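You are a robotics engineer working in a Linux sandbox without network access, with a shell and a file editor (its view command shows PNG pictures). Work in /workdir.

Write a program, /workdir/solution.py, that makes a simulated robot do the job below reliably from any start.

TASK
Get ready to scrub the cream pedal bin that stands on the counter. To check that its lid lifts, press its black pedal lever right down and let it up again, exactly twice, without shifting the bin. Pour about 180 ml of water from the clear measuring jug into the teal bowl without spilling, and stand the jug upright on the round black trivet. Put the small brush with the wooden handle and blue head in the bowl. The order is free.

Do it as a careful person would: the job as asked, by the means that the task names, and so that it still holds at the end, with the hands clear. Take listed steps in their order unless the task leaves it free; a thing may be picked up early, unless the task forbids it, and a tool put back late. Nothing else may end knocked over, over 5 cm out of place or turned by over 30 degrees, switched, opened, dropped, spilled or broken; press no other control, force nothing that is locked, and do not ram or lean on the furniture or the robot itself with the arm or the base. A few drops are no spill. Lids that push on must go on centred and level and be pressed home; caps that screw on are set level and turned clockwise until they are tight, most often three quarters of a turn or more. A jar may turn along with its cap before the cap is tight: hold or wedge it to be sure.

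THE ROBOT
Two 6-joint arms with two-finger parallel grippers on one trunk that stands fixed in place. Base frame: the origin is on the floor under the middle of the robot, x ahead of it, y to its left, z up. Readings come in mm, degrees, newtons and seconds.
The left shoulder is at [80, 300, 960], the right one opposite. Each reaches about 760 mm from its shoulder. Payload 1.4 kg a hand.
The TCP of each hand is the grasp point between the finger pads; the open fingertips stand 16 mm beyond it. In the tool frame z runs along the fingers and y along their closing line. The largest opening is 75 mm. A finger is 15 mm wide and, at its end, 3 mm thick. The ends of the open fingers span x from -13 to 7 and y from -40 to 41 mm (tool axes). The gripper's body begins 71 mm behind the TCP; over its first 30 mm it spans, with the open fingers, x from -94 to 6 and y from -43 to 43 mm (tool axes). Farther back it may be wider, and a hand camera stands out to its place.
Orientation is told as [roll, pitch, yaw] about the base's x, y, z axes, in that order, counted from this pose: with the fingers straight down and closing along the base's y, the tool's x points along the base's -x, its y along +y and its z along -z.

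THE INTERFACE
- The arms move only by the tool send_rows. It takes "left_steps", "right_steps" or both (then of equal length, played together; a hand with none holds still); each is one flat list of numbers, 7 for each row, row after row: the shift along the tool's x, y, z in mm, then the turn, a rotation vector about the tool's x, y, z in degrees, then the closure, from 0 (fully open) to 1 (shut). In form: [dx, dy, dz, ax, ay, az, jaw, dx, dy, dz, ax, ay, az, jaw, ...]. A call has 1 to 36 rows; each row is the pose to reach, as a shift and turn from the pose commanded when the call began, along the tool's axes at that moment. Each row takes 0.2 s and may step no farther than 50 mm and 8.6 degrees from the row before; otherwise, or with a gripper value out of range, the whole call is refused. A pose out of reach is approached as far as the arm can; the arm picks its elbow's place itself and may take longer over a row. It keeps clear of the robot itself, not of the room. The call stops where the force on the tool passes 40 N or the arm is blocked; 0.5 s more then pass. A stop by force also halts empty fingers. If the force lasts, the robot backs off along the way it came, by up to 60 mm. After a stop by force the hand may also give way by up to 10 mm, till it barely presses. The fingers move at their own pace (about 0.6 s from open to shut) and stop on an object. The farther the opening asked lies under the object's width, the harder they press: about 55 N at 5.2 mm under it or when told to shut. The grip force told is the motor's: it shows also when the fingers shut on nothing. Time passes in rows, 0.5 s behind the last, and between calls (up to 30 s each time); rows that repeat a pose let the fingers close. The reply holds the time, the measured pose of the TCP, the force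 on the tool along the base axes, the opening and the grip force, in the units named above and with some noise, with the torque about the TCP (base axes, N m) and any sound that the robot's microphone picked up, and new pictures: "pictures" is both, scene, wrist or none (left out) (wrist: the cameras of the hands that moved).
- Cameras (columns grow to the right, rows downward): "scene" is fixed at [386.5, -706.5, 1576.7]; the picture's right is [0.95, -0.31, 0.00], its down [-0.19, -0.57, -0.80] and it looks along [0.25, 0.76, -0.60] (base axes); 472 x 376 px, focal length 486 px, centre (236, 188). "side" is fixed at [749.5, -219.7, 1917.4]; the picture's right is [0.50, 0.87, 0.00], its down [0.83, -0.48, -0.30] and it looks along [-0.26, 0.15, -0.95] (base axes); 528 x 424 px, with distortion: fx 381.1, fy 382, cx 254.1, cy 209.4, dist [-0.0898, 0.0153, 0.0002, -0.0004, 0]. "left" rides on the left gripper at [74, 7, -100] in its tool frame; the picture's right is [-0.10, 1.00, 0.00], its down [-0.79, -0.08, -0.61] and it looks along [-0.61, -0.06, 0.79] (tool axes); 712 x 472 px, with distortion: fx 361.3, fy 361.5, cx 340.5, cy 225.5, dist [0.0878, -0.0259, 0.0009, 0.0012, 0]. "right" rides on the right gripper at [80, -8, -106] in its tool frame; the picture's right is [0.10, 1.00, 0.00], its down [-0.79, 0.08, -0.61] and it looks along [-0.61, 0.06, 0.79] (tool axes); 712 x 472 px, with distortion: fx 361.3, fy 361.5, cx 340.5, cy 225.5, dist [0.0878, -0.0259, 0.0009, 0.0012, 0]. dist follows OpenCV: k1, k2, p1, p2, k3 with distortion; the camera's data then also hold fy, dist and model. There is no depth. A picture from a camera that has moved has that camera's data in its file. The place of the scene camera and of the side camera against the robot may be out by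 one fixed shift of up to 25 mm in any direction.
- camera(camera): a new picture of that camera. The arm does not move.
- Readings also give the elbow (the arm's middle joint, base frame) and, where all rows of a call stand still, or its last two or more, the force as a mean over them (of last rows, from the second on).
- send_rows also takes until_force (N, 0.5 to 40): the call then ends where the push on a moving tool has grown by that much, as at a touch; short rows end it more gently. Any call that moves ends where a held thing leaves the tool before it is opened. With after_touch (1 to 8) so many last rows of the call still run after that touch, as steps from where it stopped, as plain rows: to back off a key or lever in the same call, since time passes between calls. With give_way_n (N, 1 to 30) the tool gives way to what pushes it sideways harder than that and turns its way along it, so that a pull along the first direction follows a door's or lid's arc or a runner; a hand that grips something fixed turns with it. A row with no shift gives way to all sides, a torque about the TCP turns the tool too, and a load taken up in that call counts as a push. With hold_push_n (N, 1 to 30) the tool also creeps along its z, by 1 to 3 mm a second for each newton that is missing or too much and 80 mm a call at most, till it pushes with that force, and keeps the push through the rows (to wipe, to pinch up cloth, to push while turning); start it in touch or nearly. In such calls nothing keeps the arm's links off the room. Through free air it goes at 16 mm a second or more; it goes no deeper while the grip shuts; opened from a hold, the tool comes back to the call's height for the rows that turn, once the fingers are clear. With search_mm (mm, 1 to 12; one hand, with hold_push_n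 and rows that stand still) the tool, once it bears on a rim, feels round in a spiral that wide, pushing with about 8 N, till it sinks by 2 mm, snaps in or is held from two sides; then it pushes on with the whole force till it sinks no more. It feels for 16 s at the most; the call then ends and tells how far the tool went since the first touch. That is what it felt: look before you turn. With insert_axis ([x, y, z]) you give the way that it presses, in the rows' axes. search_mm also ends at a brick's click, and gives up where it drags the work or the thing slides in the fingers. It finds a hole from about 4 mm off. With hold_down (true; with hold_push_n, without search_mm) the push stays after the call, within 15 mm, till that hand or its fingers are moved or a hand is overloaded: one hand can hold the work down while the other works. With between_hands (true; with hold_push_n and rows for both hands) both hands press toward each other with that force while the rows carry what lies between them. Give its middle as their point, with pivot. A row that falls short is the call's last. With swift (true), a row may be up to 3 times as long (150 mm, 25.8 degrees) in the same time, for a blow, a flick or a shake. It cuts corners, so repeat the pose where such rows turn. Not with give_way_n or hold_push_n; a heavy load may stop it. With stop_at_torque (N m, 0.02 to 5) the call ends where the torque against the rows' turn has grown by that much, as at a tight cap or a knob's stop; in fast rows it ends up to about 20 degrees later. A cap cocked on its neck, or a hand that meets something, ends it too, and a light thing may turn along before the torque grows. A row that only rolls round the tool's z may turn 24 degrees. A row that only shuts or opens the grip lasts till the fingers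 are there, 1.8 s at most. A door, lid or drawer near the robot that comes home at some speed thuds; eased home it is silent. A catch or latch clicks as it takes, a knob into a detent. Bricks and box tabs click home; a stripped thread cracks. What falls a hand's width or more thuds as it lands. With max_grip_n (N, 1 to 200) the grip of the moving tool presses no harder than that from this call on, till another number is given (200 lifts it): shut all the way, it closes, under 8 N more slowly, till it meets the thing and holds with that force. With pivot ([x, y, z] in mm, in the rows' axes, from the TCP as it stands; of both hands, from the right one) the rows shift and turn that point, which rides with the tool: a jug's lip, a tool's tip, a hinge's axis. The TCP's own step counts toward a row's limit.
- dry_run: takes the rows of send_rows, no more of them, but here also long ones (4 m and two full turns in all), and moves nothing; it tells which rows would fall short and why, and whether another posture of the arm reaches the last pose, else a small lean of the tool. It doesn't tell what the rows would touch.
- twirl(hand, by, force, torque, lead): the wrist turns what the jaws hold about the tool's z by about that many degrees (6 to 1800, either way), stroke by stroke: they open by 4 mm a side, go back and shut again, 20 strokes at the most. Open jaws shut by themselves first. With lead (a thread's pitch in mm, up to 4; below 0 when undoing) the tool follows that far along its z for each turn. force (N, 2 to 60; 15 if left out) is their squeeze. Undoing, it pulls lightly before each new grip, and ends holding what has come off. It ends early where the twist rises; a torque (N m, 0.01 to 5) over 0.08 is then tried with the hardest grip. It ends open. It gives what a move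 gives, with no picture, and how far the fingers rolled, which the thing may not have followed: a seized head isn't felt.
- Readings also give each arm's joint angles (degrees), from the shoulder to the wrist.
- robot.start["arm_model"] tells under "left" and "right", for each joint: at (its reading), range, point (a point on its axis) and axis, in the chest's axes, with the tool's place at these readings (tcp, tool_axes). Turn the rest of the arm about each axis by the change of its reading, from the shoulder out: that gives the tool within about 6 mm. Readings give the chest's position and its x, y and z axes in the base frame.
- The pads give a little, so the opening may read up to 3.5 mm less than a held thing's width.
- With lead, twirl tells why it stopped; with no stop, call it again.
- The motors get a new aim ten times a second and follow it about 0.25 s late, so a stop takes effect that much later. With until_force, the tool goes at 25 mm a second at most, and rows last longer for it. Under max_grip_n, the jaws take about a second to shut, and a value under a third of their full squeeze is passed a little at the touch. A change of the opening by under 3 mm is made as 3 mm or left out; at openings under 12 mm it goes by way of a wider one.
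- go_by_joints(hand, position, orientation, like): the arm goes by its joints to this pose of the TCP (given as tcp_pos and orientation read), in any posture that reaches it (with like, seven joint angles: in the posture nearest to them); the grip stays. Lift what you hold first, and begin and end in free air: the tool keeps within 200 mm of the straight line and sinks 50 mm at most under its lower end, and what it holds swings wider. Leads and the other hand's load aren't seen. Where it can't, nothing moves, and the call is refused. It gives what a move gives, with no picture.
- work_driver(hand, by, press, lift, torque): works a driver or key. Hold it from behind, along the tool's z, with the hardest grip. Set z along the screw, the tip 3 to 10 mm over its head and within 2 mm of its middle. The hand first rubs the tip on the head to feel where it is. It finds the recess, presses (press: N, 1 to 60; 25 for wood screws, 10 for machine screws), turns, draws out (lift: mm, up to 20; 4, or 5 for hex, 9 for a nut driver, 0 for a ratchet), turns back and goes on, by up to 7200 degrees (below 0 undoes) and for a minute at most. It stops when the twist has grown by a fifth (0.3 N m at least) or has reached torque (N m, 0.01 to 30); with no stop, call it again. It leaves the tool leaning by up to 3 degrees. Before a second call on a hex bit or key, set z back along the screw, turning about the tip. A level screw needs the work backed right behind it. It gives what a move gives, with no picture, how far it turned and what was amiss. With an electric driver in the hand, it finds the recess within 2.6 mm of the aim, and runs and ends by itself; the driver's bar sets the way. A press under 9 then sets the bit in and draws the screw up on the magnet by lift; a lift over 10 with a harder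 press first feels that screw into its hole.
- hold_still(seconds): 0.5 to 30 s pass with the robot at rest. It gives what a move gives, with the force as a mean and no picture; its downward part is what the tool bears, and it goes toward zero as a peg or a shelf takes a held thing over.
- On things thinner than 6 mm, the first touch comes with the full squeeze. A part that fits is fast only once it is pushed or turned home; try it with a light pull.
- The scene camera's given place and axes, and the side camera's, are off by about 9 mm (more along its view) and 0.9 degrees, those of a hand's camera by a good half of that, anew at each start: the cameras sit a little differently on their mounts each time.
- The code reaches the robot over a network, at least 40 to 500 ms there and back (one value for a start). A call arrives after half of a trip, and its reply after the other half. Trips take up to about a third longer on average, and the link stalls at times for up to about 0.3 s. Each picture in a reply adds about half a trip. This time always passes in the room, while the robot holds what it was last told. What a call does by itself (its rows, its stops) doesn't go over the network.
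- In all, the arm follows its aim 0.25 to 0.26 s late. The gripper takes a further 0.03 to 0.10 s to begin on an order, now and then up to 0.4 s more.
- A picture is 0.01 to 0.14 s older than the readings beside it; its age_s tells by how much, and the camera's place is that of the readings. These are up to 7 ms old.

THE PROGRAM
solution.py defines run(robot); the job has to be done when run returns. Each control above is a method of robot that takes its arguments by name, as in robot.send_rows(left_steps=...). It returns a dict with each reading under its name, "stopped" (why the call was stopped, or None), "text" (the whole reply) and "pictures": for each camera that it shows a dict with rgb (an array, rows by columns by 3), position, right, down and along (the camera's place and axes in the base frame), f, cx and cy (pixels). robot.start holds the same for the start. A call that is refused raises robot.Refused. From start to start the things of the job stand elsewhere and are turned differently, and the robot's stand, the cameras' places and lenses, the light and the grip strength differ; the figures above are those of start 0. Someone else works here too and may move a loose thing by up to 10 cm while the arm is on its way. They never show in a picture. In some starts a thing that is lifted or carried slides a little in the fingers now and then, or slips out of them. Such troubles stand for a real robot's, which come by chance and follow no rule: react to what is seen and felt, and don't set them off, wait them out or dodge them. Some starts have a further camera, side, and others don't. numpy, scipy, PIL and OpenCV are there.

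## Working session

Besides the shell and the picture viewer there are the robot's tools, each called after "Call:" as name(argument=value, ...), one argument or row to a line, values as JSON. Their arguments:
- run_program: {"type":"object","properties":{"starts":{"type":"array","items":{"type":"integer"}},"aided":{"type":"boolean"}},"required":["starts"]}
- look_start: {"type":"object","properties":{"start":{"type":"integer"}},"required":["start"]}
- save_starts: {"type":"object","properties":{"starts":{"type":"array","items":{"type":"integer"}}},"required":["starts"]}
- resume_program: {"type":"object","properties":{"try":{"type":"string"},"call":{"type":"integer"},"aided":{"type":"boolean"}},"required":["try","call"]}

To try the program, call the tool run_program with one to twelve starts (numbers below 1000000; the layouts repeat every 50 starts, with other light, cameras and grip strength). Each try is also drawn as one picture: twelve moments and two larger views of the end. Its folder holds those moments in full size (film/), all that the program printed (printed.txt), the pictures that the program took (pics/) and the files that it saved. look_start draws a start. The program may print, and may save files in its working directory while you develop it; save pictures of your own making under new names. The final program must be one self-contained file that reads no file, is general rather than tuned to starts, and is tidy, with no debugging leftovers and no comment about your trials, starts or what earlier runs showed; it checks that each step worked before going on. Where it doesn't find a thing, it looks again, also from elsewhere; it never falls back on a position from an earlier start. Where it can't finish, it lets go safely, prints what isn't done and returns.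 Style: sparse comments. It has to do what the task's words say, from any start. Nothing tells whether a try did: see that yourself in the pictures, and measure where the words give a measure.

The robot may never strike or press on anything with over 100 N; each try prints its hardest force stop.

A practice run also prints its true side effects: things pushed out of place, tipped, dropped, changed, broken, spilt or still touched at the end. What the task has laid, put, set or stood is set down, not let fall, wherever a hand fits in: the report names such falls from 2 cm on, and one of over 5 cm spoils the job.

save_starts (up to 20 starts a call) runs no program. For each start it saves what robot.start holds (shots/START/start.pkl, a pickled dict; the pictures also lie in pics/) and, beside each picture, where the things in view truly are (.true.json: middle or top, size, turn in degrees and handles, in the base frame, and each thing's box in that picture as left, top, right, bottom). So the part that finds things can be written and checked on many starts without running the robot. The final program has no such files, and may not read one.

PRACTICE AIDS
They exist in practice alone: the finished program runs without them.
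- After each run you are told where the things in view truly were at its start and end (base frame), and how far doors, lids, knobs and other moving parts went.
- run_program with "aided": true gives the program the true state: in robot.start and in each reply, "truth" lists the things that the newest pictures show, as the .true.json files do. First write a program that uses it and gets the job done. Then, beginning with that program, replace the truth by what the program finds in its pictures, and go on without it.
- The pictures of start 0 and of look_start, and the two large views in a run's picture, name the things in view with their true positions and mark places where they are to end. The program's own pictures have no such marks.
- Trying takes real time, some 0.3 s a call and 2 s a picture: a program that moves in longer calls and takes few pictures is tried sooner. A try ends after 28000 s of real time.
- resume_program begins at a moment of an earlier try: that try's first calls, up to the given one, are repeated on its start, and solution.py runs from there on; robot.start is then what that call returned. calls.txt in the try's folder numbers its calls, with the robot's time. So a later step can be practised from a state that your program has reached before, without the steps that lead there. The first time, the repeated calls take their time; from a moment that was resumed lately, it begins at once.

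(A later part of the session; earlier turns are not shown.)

```bash
cd /workdir && cat dev/parts/2_*.py dev/parts/3_*.py
```

```text
# ------------------------------------------------------------------ things

def ring(radius, height, count=48, start=0.0, span=360.0):
    """A level circle or arc as an outline; the arguments may be arrays."""
    radius, height, start = (np.asarray(v)[..., None] for v in np.broadcast_arrays(radius, height, start))
    angles = start + span * (np.arange(count) + 0.5) / count
    return np.stack([vec(radius * cos(a), radius * sin(a), height) for a in (angles, angles + 0.1)])


def flanks(profile, eye):
    """The two sides of a round body, given by an outline of (radius, height), as seen from eye."""
    (r, z), (r2, z2) = np.moveaxis(profile, -1, 1)
    eye = eye[..., None, :]
    half = np.degrees(np.arccos(np.clip((r + (r2 - r) / (z2 - z) * (eye[..., 2] - z)) / norm(eye[..., :2], axis=-1), -1, 1)))
    return lines(*(np.stack([vec(r * cos(a), r * sin(a), z), vec(r2 * cos(a), r2 * sin(a), z2)])
                   for a in (heading(eye) + half, heading(eye) - half)))


def tube(core, radii, eye):
    """The two sides of a bar around the outline core, as seen from eye."""
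    here, ahead = core
    out = radii * unit(radii * np.cross(ahead - here, here - eye[..., None, :]))
    return lines(np.stack([here + out, ahead + out]), np.stack([here - out, ahead - out]))


def lettering(text, left, right, middle, height):
    """Points (across, up) on the strokes of a text that fills a box."""
    row, column = np.nonzero(cv2.putText(np.zeros((20, 80), np.uint8), text, (2, 15), cv2.FONT_HERSHEY_SIMPLEX, 0.45, 1))
    return vec(np.interp(column, (column.min(), column.max()), (left, right)),
               middle + height * np.interp(row, (row.min(), row.max()), (0.5, -0.5)))[::2]


def legibility(points, eye):
    """From 0 for print on a round wall that is seen edge on, up to 1."""
    facing = (unit(points * (1 - Z)) * unit(eye[..., None, :] - points)).sum(-1)
    return np.clip(5 * abs(facing) - 1.5, 0, 1)


def slide(change):
    """The part of a change in the tool frame that shut fingers allow."""
    return pose(change[:3, 3] * (1 - Y), turn_of(change) * Y)


def best_fit(fits):
    return max(fits, key=lambda fit: fit[1])


def balls(points, radius):
    return np.concatenate([points, np.full(points.shape[:-1] + (1,), radius)], -1)


def carry_balls(T, local):
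    centres = carry(T, local[:, :3])
    return vec(*np.moveaxis(centres, -1, 0), local[:, 3])


class Thing:
    """Something with the pose T, its origin on the counter when it stands there.

    It is found by the edges and tints of its round body, then turned to fit its details and prints.
    Its solids are upright cylinders (x, y, radius, height) that cover it. A good view
    shows its marks from about the distance and elevation that vantage gives.
    """
    turns = turned(Z, np.arange(0, 360, 4))
    doubt = vec(2, 2, 0.2, 0, 0, 1.5)
    enough = 0.24
    drag = 1.0  # how much holding it raises the joints' friction
    prints = []

    def __init__(self):
        self.T, self.views, self.floor = None, [], COUNTER
        self.lost = self.handled = False

    @property
    def place(self):
        return self.T[:3, 3]

    def shift(self, A, B):
        return norm(carry(A, self.marks) - carry(B, self.marks), axis=1).max()

    def details(self, eye):
        return []

    def tints(self, eye, detailed):
        return []

    def seat(self, grasp):
        """How it settles in the fingers of a hand with the pose grasp."""
        return pose()

    def evidence(self, views, T, blur, detailed=True):
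        """The weighted support in the views for each part, where the thing has the poses T."""
        support = seen = 0
        for view in views:
            eye = carry(inv(T), view.eye)
            parts = [(view.follows, placed(T, outline), blur) for outline in self.body(eye)]
            parts += [(view.resembles, carry(T, points), tint) for points, tint in self.tints(eye, detailed)]
            if detailed:
                parts += [(view.follows, placed(T, outline), blur) for outline in self.details(eye)]
                parts += [(view.printed, carry(T, points), legibility(points, eye), blur) for points in self.prints]
            fits, shown = zip(*(test(*arguments) for test, *arguments in parts))
            support = support + vec(*(part.mean(-1) for part in fits))
            seen = seen + vec(*(part.mean(-1) for part in shown))
        return self.weights[:len(parts)] * support / (seen + 0.1 * len(views))

    def refine(self, views, T, doubt=None, about=None):
        """The best pose near T and its score; doubt tells the likely shifts and turns in the frame about."""
        about, x = T if about is None else about, np.zeros(6)
        if doubt is None:
            doubt = self.doubt + vec(0, 0, 1, 0.7, 0.7, 0) * (tilt_of(T) > 0.01)

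        def moved(x):
            return about @ pose(x[..., :3], x[..., 3:]) @ inv(about) @ T

        for blur in (2.0, 0.7):
            spread = blur * doubt + 1e-6
            x, score = climb(lambda y: self.evidence(views, moved(y), blur).mean(-1)
                             - 0.0005 * (((y - x) / spread) ** 2).sum(1), x, spread, 9, 72)
        return moved(x), score

    def search(self, views, places, leaning=False):
        """The best pose over the places (x, y) and its score; a leaning thing rests partly on another."""
        def resting(x):
            middle = self.marks[:, 2].mean() * Z
            return pose(x[..., :3] + middle, vec(x[..., 3], x[..., 4], 0)) @ pose(-middle)

        def body_fit(x):
            return self.evidence(views, resting(x), 3.0, False).mean(-1) - 0.002 * norm(x[:, 3:], axis=1)

        def likely_turns(T, blur, count):
            trials = T @ self.turns
            best = peaks(lambda k: self.evidence(views, trials[k[:, 0]], blur).mean(-1), np.c_[:len(trials)], count, 3)
            return list(trials[np.concatenate(best)])

        trials = [] if self.T is None else [self.T]
        rests = grid(COUNTER + vec(3, 15), *[(-12, -6, 0, 6, 12)] * 2) if leaning else [(self.floor, 0, 0)]
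        for start in peaks(body_fit, np.array([(*place, *rest) for place in places for rest in rests]), 3, 25):
            spot = resting(climb(body_fit, start, (4, 4, 4 * leaning, 2 * leaning, 2 * leaning), 5, 40 + 40 * leaning)[0])
            trials += likely_turns(spot, 2.0, 1) + ([] if self.T is None else [spot @ turned(Z, heading(self.T[:, 0]))])
        fits = [self.refine(views, T) for T in trials]
        fits += [self.refine(views, T) for T in likely_turns(best_fit(fits)[0], 2.0, 4)]
        if len(views) == 1:
            return best_fit(fits)

        # Views disagree by some mm, which spoils a true fit more than a false one, so each also judges alone.
        fits = [fit for fit in fits if fit[1] > best_fit(fits)[1] - 0.07]
        if max(self.shift(T, fits[0][0]) for T, _ in fits) < 18:
            return best_fit(fits)
        return max(fits, key=lambda fit: sum(fit[1] / 4 + self.refine([view], fit[0])[1] for view in views))

    def in_hand(self, view, hand, first_hold, hold):
        """Its new hold if the view from the hand shows clearly that it has slid, else None."""
        grip = pose(inv(first_hold)[:3, 3])

        def slid(x):
            return hand @ first_hold @ grip @ pose(x[..., :3], x[..., 3:]) @ inv(grip)

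        def fit(near):
            T, score = self.refine([view], near, vec(0.5, 0.2, 0.5, 0.4, 0.5, 0.2), hand)
            return T, score - 0.045 * (norm(turn_of(inv(hand @ hold) @ T)) / self.slides[:, 3:].max()) ** 2

        slides = peaks(lambda x: self.evidence([view], slid(x), 2.5).mean(1), self.slides, 10, 2.5)
        fits = [fit(near) for near in (hand @ hold, *map(slid, slides))]
        unmoved = [score for T, score in fits if within(T @ grip, hand @ hold @ grip, 4, 3.5)]
        T, score = best_fit(fits)
        note("hold", self.name, T, score, max(unmoved, default=0), (inv(hand @ first_hold @ grip) @ T @ grip)[:3, 3], turn_of(inv(hand @ first_hold) @ T))
        if score < max([0.18, *unmoved]) + 0.06:
            return None
        return slide(inv(hand) @ T @ inv(first_hold)) @ first_hold


class Vessel(Thing):
    """Its inside has RADII and holds ML up to HEIGHTS."""

    def water(self, views):
        """The ml that it holds by its waterline, or None."""
        heights = np.arange(self.HEIGHTS[0] + 8, self.HEIGHTS[-1] - 12, 0.1)
        waterlines = ring(np.interp(heights, self.HEIGHTS, self.RADII), heights, 90)
        support, seen = 0 * heights, 0.1
        for view in views:
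            T, score = self.refine([view], self.T, self.doubt / 2)
            if score > 0.8 * self.enough:
                in_sight = self.in_sight(waterlines[0], carry(inv(T), view.eye))
                fit, shown = (np.array(view.follows(placed(T, waterlines), 0.7)) * in_sight).mean(2)
                support, seen = support + fit, seen + shown
        support = support / seen
        note("water", self.name, np.interp(heights[support.argmax()], self.HEIGHTS, self.ML), heights[support.argmax()], support.max(), support[abs(heights - heights[support.argmax()]) > 4].max(), np.max(seen))
        return np.interp(heights[support.argmax()], self.HEIGHTS, self.ML) if support.max() > 0.24 else None

    def in_sight(self, points, eye):
        return True


class Bowl(Vessel):
    name = "bowl"
    turns = turned(Z, [0])
    doubt = vec(2, 2, 0.5, 0, 0, 0)
    weights = vec(1, 1, 0.4, 0.4)
    solids = [(0, 0, 79, 67)]
    marks = np.r_[ring(77, 66, 8)[0], ring(45, 50, 6)[0]]
    vantage = (250, 36)
    OUTSIDE = line([(62.8, 28), (67.9, 36), (71.7, 44), (74.4, 52), (76.6, 59)])
    HEIGHTS = (8, 10, 14, 20, 28, 34, 44, 58, 66)
    RADII = (22, 31, 40, 49, 57.5, 62, 67.7, 72.7, 75.3)
    ML = (5, 15, 38, 80, 165, 238, 373, 590, 730)

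    def body(self, eye):
        return [tube(ring(77.4, 65.5), 1.1, eye), flanks(self.OUTSIDE, eye)]

    def tints(self, eye, detailed):
        return [(ring(74, 52, 7, heading(eye) - 60, 120)[0], (-0.53, 0.18, -0.4)),
                (ring(72, 56, 7, heading(eye) + 120, 120)[0], (-0.15, -0.13, 0))]

    def in_sight(self, points, eye):
        at_rim = points + (eye - points) * (66 - points[..., 2:]) / (eye[2] - points[..., 2:])
        return norm(at_rim[..., :2], axis=-1) < 71

    def gaps(self, cover):
        """How far balls lie from the overhanging wall."""
        x, y, z = np.moveaxis(cover[..., :3] - self.place, -1, 0)
        return np.hypot(x, y) - np.interp(z, (0, 12, 28, 44, 67), (35, 48, 63, 72, 79)) - cover[..., 3]


class Jug(Vessel):
    """Its x axis runs from the handle to the spout."""
    name = "jug"
    weights = vec(1.2, 1.2, 1.2, 1.4, 0.6, 2.6, -1.3)
    widths = (5, 14)
    drag = 1.5
    enough = 0.25
    slides = grid(0, np.arange(-4, 4.5, 1.3), np.arange(-27, 1, 1.2), np.arange(-7.5, 8, 1.5), 0, 0)
    LIP = vec(72, 0, 145)
    solids = [(0, 0, 60, 145), (55, 0, 18, 145), (-72, 0, 13, 139), (-91, 0, 13, 139)]
    marks = np.r_[grid((-50, 0, 50), 0, (5, 40, 140)), grid(-96, 0, (35, 65, 95, 130))]
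    skin = balls(np.vstack([marks, LIP] + [ring(48 + z / 12, z, 16, -11.25)[0] for z in np.linspace(0, 145, 7)]), 1)
    vantage = (280, 20)
    OUTSIDE = line([(48.5, 6), (59.4, 138)], 8)
    HANDLE = line([(-61, 0, 133), *((-76 - 20 * sin(a), 0, 113 + 20 * cos(a)) for a in range(0, 91, 15)), (-96, 0, 34)], 6)
    HANDLE_END = line([(4.8 * cos(a) - 96, 0, 34.5 - 4.5 * sin(a)) for a in range(20, 161, 20)], 1.5)
    # The red scale above the water, and the bare wall beside it, as (heading, height).
    SCALE = np.vstack([grid(np.linspace(69.5, 86.2, 9), (66.5, 94.5, 120.5)),
                       grid(np.linspace(69.5, 78.5, 5), (51.7, 80.8, 107.7)),
                       lettering("500", 89.9, 102.3, 66.5, 5.5), lettering("750", 89.9, 102.3, 94.5, 5.5),
                       lettering("1000", 91, 103.7, 120.5, 3.9), lettering("ml", 106.7, 111.7, 120.5, 3.9)])
    BARE = grid((55, 58, 61, 64, 116, 119, 122, 125), (65, 68, 93, 96, 119.5, 121.5))
    prints = [vec(*(48 + z / 12) * (cos(around), sin(around)), z) for around, z in (SCALE.T, BARE.T)]
    HEIGHTS, ML = vec(2, 36, 66.5, 94.5, 120.5, 145), np.arange(6) * 250
    RADII = 46.5 + HEIGHTS / 12
    INSIDE = np.array([p for p in grid(*[np.arange(-55, 60, 10)] * 2, np.arange(7, 145, 10)) if norm(p[:2]) < 46.5 + p[2] / 12])

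    def __init__(self):
        super().__init__()
        self.ml = None

    def body(self, eye):
        return [flanks(self.OUTSIDE, eye), ring(59.6, 144.8, 24, heading(eye)), ring(47.7, 3, 12, heading(eye) - 75, 150)]

    def details(self, eye):
        return [tube(self.HANDLE, vec(5, 10, 5), eye), self.HANDLE_END]

    def seat(self, grasp):
        """The squeeze turns the handle a little toward the hand, and the weight dips the spout."""
        handle, side = grasp[:3, 3] * (1 - Y), np.sign(grasp[1, 3])
        return pose(handle, (0, 2.0, 1.2 + 2.4 * side)) @ pose(0.5 * X - 3 * side * Y - handle)

    def weight(self, T):
        """In newtons, with where it acts."""
        ml = np.minimum(self.ml, np.interp(tilt_of(T), TILTS, KEPT))[..., None]
        cells = carry(T, self.INSIDE)
        wet = 0.0098 * (cells[..., 2].argsort().argsort() < ml)[..., None]
        newtons = 1.5 + wet.sum(-2)
        return newtons, (1.5 * carry(T, (-6, 0, 65)) + (wet * cells).sum(-2)) / newtons


# The ml that stay in the jug at each tilt.
TILTS = (0, 40, 55, 63, 67, 70, 73, 76, 79, 82, 85, 90)
KEPT = (1200, 720, 405, 243, 177, 132, 95, 66, 41, 20, 5, 0)


class Trivet(Thing):
    name = "trivet"
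    turns = turned(Z, np.arange(0, 180, 4))
    weights = vec(4, -2.5, 0.8, 2.5, -2.5)  # the ring is single, and the bars end at it
    enough = 0.3
    TOP = COUNTER + 18
    solids = [(0, 0, 90, 18)]
    marks = np.r_[ring(84, 19, 10)[0], ring(35, 19, 4)[0]]
    vantage = (300, 36)
    BAR_ENDS = [lines(*(line([(side * max(r * r - y * y, 0) ** 0.5, y, 14.5) for r in radii], 11)
                        for y in range(-60, 61, 20) for side in (1, -1))) for radii in ((58, 77), (84, 104))]

    def shift(self, A, B):
        return norm((A - B)[:3, 3])

    def body(self, eye):
        return [tube(ring(84, 14.5, 24), 4.2, eye), lines(ring(68, 14.5, 24), ring(103, 14.5, 24))]

    def details(self, eye):
        return [tube(bars, 3.6, eye) for bars in self.BAR_ENDS]

    def tints(self, eye, detailed):
        return [(ring(84, 17, 12)[0], (0.12, -0.06, -1))]


class Brush(Thing):
    """Its origin lies in the head, and its x axis points away from the handle."""
    name = "brush"
    turns = np.concatenate([turned(Z, np.arange(0, 360, 3)) @ pose(shift * X) for shift in (-9, 0, 9, 18)])
    doubt = vec(2, 2, 0.2, 0, 0, 1.2)
    weights = vec(0.4, 0.4, 1, 1)
    widths = (11, 23)
    slides = grid(np.arange(-8, 13, 4), 0, (-6, -3, 0), 0, np.arange(-6, 28, 1.5), 0)
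    TIP = vec(27, 0, 0)
    solids = [(x, 0, 22 if x > -40 else 14, 12) for x in range(-168, 20, 20)]
    marks = grid(np.linspace(-175, 20, 14), 0, 12)
    skin = balls(np.r_[grid(np.arange(-175, -30, 12), 0, 6), grid((-25, 0, 22), (-13, 13), 6)], 6)
    vantage = (250, 40)
    CORE = line([(x, side * y, 5.5) for side in (1, -1) for x, y in
                 [(-40, 6), (-75, 3.4), (-105, 2.8), (-140, 3.1), (-168, 4), (-171.7, 3), (-174.7, 1)][::side]], 5)
    HOLE_AND_NECK = lines(ring(3.9, 10.1, 10) - 168.8 * X, line(vec(-30.5, (-10, -4, 4, 10), (9.7, 10.5, 10.5, 9.7)), 2))

    def body(self, eye):
        return []

    def details(self, eye):
        return [np.split(tube(self.CORE, 4.9, eye), 2, -2)[1], self.HOLE_AND_NECK]

    def tints(self, eye, detailed):
        blue, wood = (-0.05, 0.32, -0.9), (0.3, -0.36, -0.3)
        if not detailed:
            return [(ring(11, 9, 6)[0], blue)]
        return [(grid((-25, -10, 5, 20), (-12, 12), 9), blue), (grid(np.arange(-170, -30, 19), (-4, 4), 8), wood)]

    def weight(self, T):
        return 0.25, carry(T, (-70, 0, 5))


class Bin(Thing):
    """Its x axis points away from the pedal."""
    name = "bin"
    turns = turned(Z, np.arange(-80, 81, 2))
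    enough = 0.26
    doubt = vec(2, 2, 0.2, 0, 0, 0.7)
    weights = vec(1, 1, 0.4, 1)
    PEDAL = vec(-150, 0, 44)
    solids = [(0, 0, 130, 350)] + [(-150, y, 27, 44) for y in (-26, 0, 26)]
    marks = np.r_[grid((-170, -130), (-45, 0, 45), 44), ring(123, 30, 6, 110, 140)[0], grid(-40, (-118, 118), 90)]
    vantage = (330, 25)
    WALL = line([(122.3, 40), (122.3, 240)], 20)
    TREAD = line([(-160, 46.5, 42), (-139, 46.5, 42), (-131, 43, 42), (-127.5, 35, 42),
                  (-127.5, -35, 42), (-131, -43, 42), (-139, -46.5, 42), (-160, -46.5, 42)], 5)

    def body(self, eye):
        return [flanks(self.WALL, eye), ring(122.3, 26, 16, heading(eye) - 65, 130)]

    def details(self, eye):
        return [self.TREAD]

    def tints(self, eye, detailed):
        return [(ring(122.3, 65, 8, heading(eye) - 60, 120)[0], (-0.05, -0.02, 0))]


# -------------------------------------------------------------------- arms

OPEN = 75.0
JOINT_DOUBT = vec(0.6, 0.6, 0.6, 2.0, 2.0, 4.0)
BASE_DOUBT = vec(4, 4, 2)
PLAY = vec(0.2, 0.12, 0.12, 0.2, 0.2, 0.3)

# Balls (x, y, z, radius) that cover a shut finger and the rest of the hand, in the tool frame.
FINGER_BALLS = np.array([(0, 1, 11, 6), (-5, 0, -4, 11), (-14, 0, -24, 18), (-11, 7, -54, 20), (-40, 6, -50, 20),
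                         (-72, 6, -58, 20)], float)
HAND_BALLS = np.array([(-22, 16, -88, 29), (-22, -16, -88, 29), (-66, 16, -88, 29), (-66, -16, -88, 29),
                       (-44, 0, -128, 38), (-44, 0, -166, 40), (-96, 0, -166, 38),
                       (86, 0, -116, 16), (55, 0, -125, 18), (20, 0, -130, 20)], float)
FINGERTIP = vec(5.5, 0, 16.3)


class Arm:
    """One arm, steered by its true joint angles: its sag and friction are allowed for."""

    def __init__(self, robot, hand):
        self.robot, self.hand = robot, hand
        self.side = 1 if hand == "left" else -1
        self.base, self.offset = BASES[hand], np.zeros(6)
        self.trim, self.sense = np.zeros(6), np.zeros(6)
        self.opening, self.rest = OPEN, COUNTER
        self.held = self.hold = self.first_hold = self.release = self.blank = None
        self.way_out = []
        self.read(robot.start)
        self.sent, self.aim = self.reading, self.q
        self.mount = self.given_mount = inv(self.reading) @ View(robot.start["pictures"][hand]).T

    def read(self, reply):
        self.reading = read_pose(reply, self.hand)
        self.width, self.posture = reply[self.hand + "_width"], list(reply[self.hand + "_joint angles"])

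    @property
    def joints(self):
        motors = inverse(BASES[self.hand], self.reading)
        return motors + droop(motors)

    @property
    def q(self):
        return self.joints + self.offset

    @property
    def T(self):
        return forward(self.base, self.q)

    @property
    def goal(self):
        return forward(self.base, self.aim)

    def solve(self, T):
        return inverse(self.base, T)

    def balls(self, q, opening=OPEN):
        _, upper, fore, wrist, _, _, T = links(self.base, q)
        finger = FINGER_BALLS + vec(0, (self.width if self.held else opening) / 2, 0, 0)
        parts = [(T, finger), (T, finger * vec(1, -1, 1, 1)), (T, HAND_BALLS), (wrist, balls(grid(0, 0, (0, 40)), 42)),
                 (fore, balls(grid(-30, 0, (10, 70, 130, 190)), 50)), (upper, balls(grid(0, 0, (140, 200)), 40))]
        if self.held:
            parts.append((T @ self.hold, self.held.skin))
        return np.concatenate([carry_balls(*part) for part in parts], -2)

    def orders(self, q, push=0.0):
        """The joint angles to ask for in order to stand at q, with the held thing or pushing down."""
        def load(T):
            if not self.held:
                return np.multiply.outer(push, Z), carry(T, FINGERTIP)
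            newtons, at = self.held.weight(T @ self.hold)
            aloft = np.clip(((T @ self.hold)[..., 2:3, 3] - self.rest) / 8, 0, 1)
            return -newtons * aloft * Z, at

        return q - self.offset - droop(q) - give(self.base, q, load)

    @property
    def friction(self):
        return FRICTION * (self.held.drag if self.held else 1)

    def play(self, way, push=0.0):
        """Go through these joint angles, a row each."""
        leads = []
        for q in way:
            self.sense = np.clip(self.sense + (q - self.aim) / 0.4, -1, 1)
            self.trim = self.trim * np.exp(-abs(q - self.aim).max() / 25)
            self.aim = q
            leads.append(self.trim + self.friction * self.sense)
        poses = forward(BASES[self.hand], self.orders(way, push) + leads)
        if self.held and not within(poses, forward(self.base, way), 60, 11.5).all():
            # At the end of its rows, an arm that sags this far would count as blocked and give way.
            for T in poses[:-1]:
                if not within(self.sent, T, 6, 1.1):
                    self.go(T)
            self.go(poses[-1])
        else:
            self.send(*poses, poses[-1])
        if self.held and self.width < self.held.widths[0]:
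            raise Trouble(f"the {self.held.name} slipped from the fingers")

    def send(self, *poses):
        poses = through([self.sent, *poses], 48, 8.3)
        for part in np.array_split(poses, -(-len(poses) // 36)):
            steps = inv(self.sent) @ part
            rows = np.c_[steps[:, :3, 3], turn_of(steps), np.full(len(part), 1 - self.opening / OPEN)]
            self.arrive(part[-1], self.robot.send_rows(**{self.hand + "_steps": rows.ravel().tolist()}))

    def go(self, T):
        try:
            self.arrive(T, self.by_joints(T))
        except self.robot.Refused as e:
            note("REFUSED", e)
            self.send(T)

    def by_joints(self, T):
        angles = Rotation.from_matrix((T @ turned(Y, 180.0))[:3, :3]).as_euler("xyz", degrees=True)
        return self.robot.go_by_joints(hand=self.hand, position=T[:3, 3].tolist(), orientation=angles.tolist(), like=self.posture)

    def arrive(self, T, reply):
        self.read(reply)
        self.sent = T
        if reply["stopped"] or "out of reach" in reply["text"]:
            nearly_there = within(self.goal, self.T, 9, 3)
            self.resume()
            if reply["stopped"] or not nearly_there:
                raise Trouble(reply["stopped"] or f"the {self.hand} arm fell short")

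    def resume(self):
        """A call that ends short leaves the ordered pose unknown, so order one outright."""
        self.sent, self.aim, self.trim = self.reading, self.q, np.zeros(6)
        loaded = self.held and self.width >= self.held.widths[0]
        T = forward(BASES[self.hand], self.orders(self.q)) if loaded else self.reading
        with suppress(self.robot.Refused):
            reply = self.by_joints(T)
            self.read(reply)
            self.sent = self.reading if reply["stopped"] else T

    def wait(self, seconds):
        self.read(self.robot.hold_still(seconds=seconds))

    def stay(self, rows=1):
        self.play(np.tile(self.aim, (rows, 1)))

    def move(self, *poses, mm=25, degrees=5):
        """Go along straight lines."""
        way = self.solve(through([self.goal, *poses], mm, degrees))
        if joint_room(way[-1]) < -5:
            raise Trouble(f"the {self.hand} arm cannot reach far enough")
        self.play(way)

    def settle(self, mm=2.0, degrees=0.7):
        """Trim the orders until the arm stands where it is aimed."""
        for _ in range(7):
            if within(self.goal, self.T, mm, degrees):
                break
            lead = self.friction * self.sense + 0.8 * (self.aim - self.q)
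            self.sense = np.clip(lead / self.friction, -1, 1)
            self.trim = np.clip(self.trim + lead - self.friction * self.sense, -2.5, 2.5)
            self.stay()
        if not within(self.goal, self.T, mm + 4, degrees + 1.5):
            self.resume()
            raise Trouble(f"the {self.hand} arm does not get to its aim")

    def grip(self, opening):
        self.opening = opening
        self.stay(5)

    def back_out(self):
        way, self.way_out = self.way_out, []
        if way:
            self.move(*way, mm=9)

    def picture(self):
        view = View(self.robot.camera(camera=self.hand)["pictures"][self.hand])
        self.reading = view.T @ inv(self.given_mount)
        view.arm, view.joints, view.width = self, self.joints, self.width
        return view

    def adopt(self, view):
        """Give a picture of this arm its true mount, and leave the hand out of it."""
        view.T = forward(self.base, view.joints + self.offset) @ self.mount
        view.hide(PALM, self.mount)
        for side in (1, -1):
            view.hide((FINGER + view.width / 2 * Y) * vec(1, side, 1), self.mount)


def apartness(a, b):
    return norm(a.eye - b.eye) + 400 * norm(a.T[:3, 2] - b.T[:3, 2]) + 1e3 * (norm(a.eye - b.eye) < 12)


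def calibrate(arms, views):
    """Find the errors of the arms' readings, and the views' true poses, from spots that the views share."""
    which = np.array([arms.index(view.arm) for view in views])
    joints, mounts = np.array([v.joints for v in views]), np.array([v.arm.mount for v in views])
    bases = np.array([BASES[arm.hand] for arm in arms])
    apart = np.array([[apartness(a, b) for a in views] for b in views])
    ties = Ties(views, sorted({(min(a, b), max(a, b)) for a in range(len(views)) for b in np.argsort(apart[a])[:5]}))
    if len(ties.rays) < 100:
        raise Trouble("the hands' cameras show too little to steer by")

    def cameras(x):
        errors, play = x[:18].reshape(2, 9)[which], x[18:].reshape(-1, 6)
        return forward(bases[which] + errors[:, 6:], joints + errors[:, :6] + play) @ mounts

    sigma = np.r_[np.tile(np.r_[JOINT_DOUBT, BASE_DOUBT], 2), np.tile(PLAY, len(views))]
    x = robust_fit(lambda x: ties.errors(cameras(x)), 0 * sigma, sigma, (60, 20, 6, 2, 1))
    for scales in ((20, 5, 2, 1), (2, 1, 1)):
        ties.find_counter(cameras(x))
        x = robust_fit(lambda x: ties.errors(cameras(x)), x, sigma, scales)
    for arm, base, errors in zip(arms, bases, x[:18].reshape(2, 9)):
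        arm.aim = arm.aim + errors[:6] - arm.offset
        arm.offset, arm.base = errors[:6], base + errors[6:]
    for view, T in zip(views, cameras(x)):
        view.T = T
    note("calibrate", x[:9], x[9:18], len(ties.rays), ties.on_counter.sum())


def relocate(view, known):
    """Correct the pose of a new view, and its arm's offsets, by the known views; tell whether that worked."""
    arm = view.arm
    near = sorted(known, key=lambda other: apartness(view, other))[:5]
    ties = Ties([view] + near, [(0, k + 1) for k in range(len(near))])
    if len(ties.rays) < 50:
        note("relocate: few", len(ties.rays))
        return False

    def cameras(x):
        return np.array([forward(arm.base, view.joints + arm.offset + x) @ arm.mount] + [other.T for other in near])

    x = robust_fit(lambda x: ties.errors(cameras(x)), np.zeros(6), 1.5 * PLAY, (10, 4, 2, 1, 1))
    ties.find_counter(cameras(x), 3)
    x = robust_fit(lambda x: ties.errors(cameras(x)), x, 1.5 * PLAY, (2, 1, 1))
    note("relocate", arm.hand, x, len(ties.rays), ties.on_counter.sum(), np.median(abs(ties.errors(cameras(x)))), (cameras(x)[0] - view.T)[:3, 3])
    if np.median(abs(ties.errors(cameras(x)))) > 0.8 or abs(x / PLAY).max() > 8:
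        return False
    view.T = cameras(x)[0]
    arm.offset = arm.offset + 0.7 * x
    return True
```

```bash
cd /workdir && cat dev/parts/4_*.py
```

```text
# --------------------------------------------------- looking and moving about

# Place, yaw, lean and roll of the left hand, short of the counter; the right hand mirrors them.
SURVEY = (((290, 300, 1100), 0, 25, 0), ((280, 330, 1050), -20, 36, 15), ((280, 190, 1140), -8, 33, -15),
          ((290, 90, 1080), 18, 36, 0), ((280, 0, 1080), -15, 31, -20))
PARKED = vec(35, -20, 80, 85, 0, 0)
MAST = (0, 0, 35, 2000)
WORKTOP = grid(np.arange(300, 860, 9), np.arange(-520, 560, 9))


def outside(centres, solids):
    """How far points lie from the nearest of the upright cylinders (x, y, radius, top)."""
    (x, y, z), least = np.moveaxis(centres, -1, 0), np.full(centres.shape[:-1], 1e3)
    for at_x, at_y, radius, top in solids:
        beside, above = np.sqrt((x - at_x) ** 2 + (y - at_y) ** 2) - radius, z - top
        least = np.minimum(least, np.where((beside > 0) & (above > 0), np.sqrt(beside ** 2 + above ** 2), np.maximum(beside, above)))
    return least


def gaps(mine, theirs):
    """How far each of the balls mine lies from the nearest of theirs."""
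    parts = np.array_split(mine.reshape(-1, 4), mine.size // 4000 + 1)
    nearest = [(cdist(part[:, :3], theirs[:, :3]) - theirs[:, 3]).min(1) - part[:, 3] for part in parts]
    return np.concatenate(nearest).reshape(mine.shape[:-1])


class Scene:
    """The arms, and what is known of the things around them."""

    def __init__(self, robot):
        self.robot = robot
        self.arms = [Arm(robot, hand) for hand in BASES]
        self.things = self.bin, self.bowl, self.trivet, self.brush, self.jug = Bin(), Bowl(), Trivet(), Brush(), Jug()
        self.known = []
        self.random = np.random.default_rng(0)

    def other(self, arm):
        return self.arms[arm is self.arms[0]]

    def solids(self, skip=()):
        """Cylinders that cover the robot's mast and the things, with a wide berth for those that have moved."""
        skip = [*skip] + [arm.held for arm in self.arms]
        return [(*top[:2], radius + 80 * thing.lost, top[2])
                for thing in self.things if thing.T is not None and thing not in skip
                for x, y, radius, height in thing.solids for top in [carry(thing.T, (x, y, height))]] + [MAST]

    def bulk(self, arm):
        """Balls that cover an arm as it stands, with what it holds."""
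        cover = arm.balls(arm.q)
        if arm.held is self.jug:
            cover = np.r_[cover[cover[:, 3] > 1], carry_balls(arm.T @ arm.hold, balls(grid(0, 0, (30, 72, 115)), 66))]
        return cover

    def room(self, cover, skip=(), floor=COUNTER):
        """The least gap between each set of balls and the counter or the things on it."""
        return (np.minimum(outside(cover[..., :3], self.solids(skip)), cover[..., 2] - floor) - cover[..., 3]).min(-1)

    def clearance(self, arm, q, floor=COUNTER):
        cover = arm.balls(q)
        return np.minimum(self.room(cover, floor=floor), gaps(cover, self.bulk(self.other(arm))).min(-1) - 16)

    def route(self, arm, goal):
        """A clear way to the joint angles goal, or None; a held thing goes along straight lines."""
        def way_by(stops, pace):
            if arm.held:
                return arm.solve(through(list(forward(arm.base, np.array(stops))), 12 * pace, 3 * pace))
            return np.concatenate([np.linspace(a, b, int(abs((b - a) * vec(1.4, 1.4, 1.2, 1, 1, 1)).max() / 6 / pace) + 2)[1:]
                                   for a, b in zip(stops, stops[1:])])

        ends = np.array([arm.aim, goal])
        end_places, end_room = forward(arm.base, ends)[:, :3, 3], self.clearance(arm, ends)

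        def clear(way):
            from_ends = cdist(forward(arm.base, way)[:, :3, 3], end_places)
            wanted = np.minimum((end_room - 4 + 0.1 * from_ends).min(1), 18 if arm.held else 25)
            return joint_room(way).min() > min(0, joint_room(ends).min()) - 2 and (self.clearance(arm, way) > wanted).all()

        def joins(a, b):
            return clear(way_by([a, b], 3)) and clear(way_by([a, b], 0.7))

        # Branches grow from both ends, mostly upward and back, until two of them join.
        trees = [[[end]] for end in ends]
        for trial in range(600):
            tree, others = trees[trial % 2], trees[1 - trial % 2]
            if trial:
                branch = tree[self.random.integers(len(tree))]
                onward = [branch[-1], *way_by([branch[-1], others[0][0]], 1)]
                near = forward(arm.base, onward[int(self.random.random() ** 2 * len(onward))])
                via = arm.solve(pose(self.random.normal((-15, 0, 25), 35) * self.random.uniform(0.3, 1.6)) @ near)
                via = via if arm.held else via.clip(LOWEST, HIGHEST)
                if joint_room(via) < 0 or not joins(branch[-1], via):
                    continue
                tree.append(branch + [via])
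            for other in (others[0], min(others, key=lambda other: norm(other[-1] - tree[-1][-1]))):
                if joins(tree[-1][-1], other[-1]):
                    note("route", arm.hand, trial, end_room, len(tree[-1] + other))
                    return way_by((tree[-1] + other[::-1])[::-1 if trial % 2 else 1], 1)
        return None

    def travel(self, arm, goal):
        self.make_way(arm, goal)
        way = self.route(arm, goal)
        if way is None and self.park(self.other(arm)):
            way = self.route(arm, goal)
        if way is None:
            raise Trouble(f"the {arm.hand} arm finds no clear way")
        arm.play(way)

    def park(self, arm):
        way = None if arm.held else self.route(arm, PARKED * vec(arm.side, 1, 1, 1, 1, 1))
        if way is not None:
            arm.play(way)
        return way is not None

    def make_way(self, arm, way):
        if gaps(arm.balls(way), self.bulk(self.other(arm))).min() < 46 and not self.park(self.other(arm)):
            raise Trouble("the arms are in each other's way")

    def look(self, arm, anchored=True):
        """A new view from where the arm stands, anchored to the earlier ones if wanted."""
        view = arm.picture()
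        arm.adopt(view)
        other = self.other(arm)
        for *centre, radius in other.balls(other.q):
            if radius > 6 and carry(inv(view.T), centre)[2] > radius:
                view.hide(centre + radius * unit(grid(*[(-1, 0, 1)] * 3)))
        if anchored and relocate(view, self.known):
            self.known.append(view)
        return view

    def look_at(self, thing, T, earlier=(), keep_off=None):
        """Take a free hand to a good new view of a thing that is thought to have the pose T."""
        marks, (distance, elevation) = carry(T, thing.marks), thing.vantage
        yaw, down, far, raised = grid(np.arange(-90, 91, 10), np.arange(14, 50, 7), (0.9, 1.1, 1.35, 1.7, 2.1), (-6, 6, 17)).T
        eyes = marks.mean(0) - distance * far[:, None] * vec(cos(down) * cos(yaw), cos(down) * sin(yaw), -sin(down))
        merit = -0.6 * abs(np.log(far)) - abs(down - elevation) / 70
        for view in earlier:
            merit -= 0.7 * np.exp(-(norm(eyes - view.eye, axis=1) / 110) ** 2)
        options = []
        for arm in (arm for arm in self.arms if not arm.held):
            poses = tool(0 * eyes, yaw, 52.4 - down + raised)
            poses[:, :3, 3] = eyes - (poses @ arm.mount)[:, :3, 3]
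            q = arm.solve(poses)
            able = np.flatnonzero(joint_room(q) > 2)
            able = able[self.clearance(arm, q[able], COUNTER + 35) > 32]
            if not len(able):
                continue
            sights = marks + np.linspace(0.03, 0.8, 10)[:, None, None, None] * (eyes[able, None] - marks)
            clear = np.minimum(outside(sights, self.solids([thing])), gaps(balls(sights, 0), self.bulk(self.other(arm)))) > 0
            shown = clear.all(0) * sample(arm.blank.free, arm.blank.project(marks, poses[able] @ arm.mount))
            total = merit[able] + 1.5 * shown.mean(1) - abs(q[able] - arm.aim).max(1) / 500
            if keep_off is not None:
                total -= gaps(arm.balls(q[able]), keep_off).min(1) < 52
            options.append((total.max(), arm, q[able[total.argmax()]], shown[total.argmax()].mean(), able[total.argmax()]))
        if not options:
            raise NoVantage(f"no hand can look at the {thing.name}")
        _, arm, goal, shown, k = max(options, key=lambda option: option[0])
        note("look_at", thing.name, arm.hand, shown, yaw[k], down[k], far[k], raised[k])
        if abs(goal - arm.aim).max() > 2:
            arm.opening = OPEN
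            self.travel(arm, goal)
        return self.look(arm)

    def survey(self):
        """Raise the hands, calibrate them on views of the counter and find the things roughly."""
        rounds = {arm: [tool(place * vec(1, arm.side, 1), yaw * arm.side, lean, roll * arm.side)
                        for place, yaw, lean, roll in SURVEY] for arm in self.arms}
        for arm, poses in rounds.items():
            arm.move(pose((-10, 0, max(0, COUNTER + 55 - arm.T[2, 3]))) @ arm.T, poses[0])
        self.known = []
        for arm, poses in rounds.items():
            views = []
            for T in poses:
                arm.move(T)
                views.append(arm.picture())
            arm.move(poses[0])
            arm.mount, arm.blank = fit_mount(arm.hand, views, arm.given_mount), views[0]
            for view in views:
                arm.adopt(view)
            self.known += views
        calibrate(self.arms, self.known)
        doubtful = []
        for thing in self.things:
            T, score = thing.search(self.known, WORKTOP)
            note("survey", thing.name, T, score)
            thing.T = T if score > 0.7 * thing.enough else None
            if score < thing.enough:
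                doubtful.append(thing)
        for thing in doubtful:
            with suppress(Trouble):
                self.find(thing)

    def find(self, thing):
        """Look where a thing is now: first where it was, then ever more widely and from elsewhere."""
        views, around = [], standing(600, 0) if thing.T is None else thing.T
        for attempt in range(5):
            aside = pose(self.random.normal(0, 45 * max(0, attempt - 1), 3) * vec(0.5, 1, 0))
            for _ in range(2):
                views.append(self.look_at(thing, aside @ around, views))
            near = norm(WORKTOP - around[:2, 3], axis=1) < (150 if attempt < 2 and thing.T is not None else 2000)
            T, score = thing.search(views[-4:], WORKTOP[near])
            if thing.handled and score < thing.enough + 0.08:
                leaning = thing.search(views[-4:], WORKTOP[norm(WORKTOP - around[:2, 3], axis=1) < 70], True)
                note("leaning", thing.name, *leaning, score)
                T, score = leaning if leaning[1] > score + 0.05 else (T, score)
            note("find", thing.name, T, score, thing.evidence(views[-4:], T, 0.7))
            thing.lost = score < thing.enough
            if not thing.lost:
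                moved = thing.shift(T, around) > 16
                thing.T, thing.views, around = T, views[-4:], T
                if not moved or attempt == 4:
                    return
        raise Trouble(f"the {thing.name} is not to be seen")

    def confirm(self, thing, view):
        """Check in a new view that a thing has stayed put; gives its pose by that view."""
        T, score = thing.refine([view], thing.T)
        note("confirm", thing.name, T, score, thing.shift(T, thing.T), thing.evidence([view], T, 0.7))
        if score < thing.enough:
            T, score = thing.search([view], WORKTOP[norm(WORKTOP - thing.place[:2], axis=1) < 130])
            note("confirm", thing.name, T, score, thing.shift(T, thing.T), "WIDE")
        if score > 0.5 * thing.enough and thing.shift(T, thing.T) < 18:
            return T
        thing.lost = True
        raise Trouble(f"the {thing.name} is no longer where it was")
```

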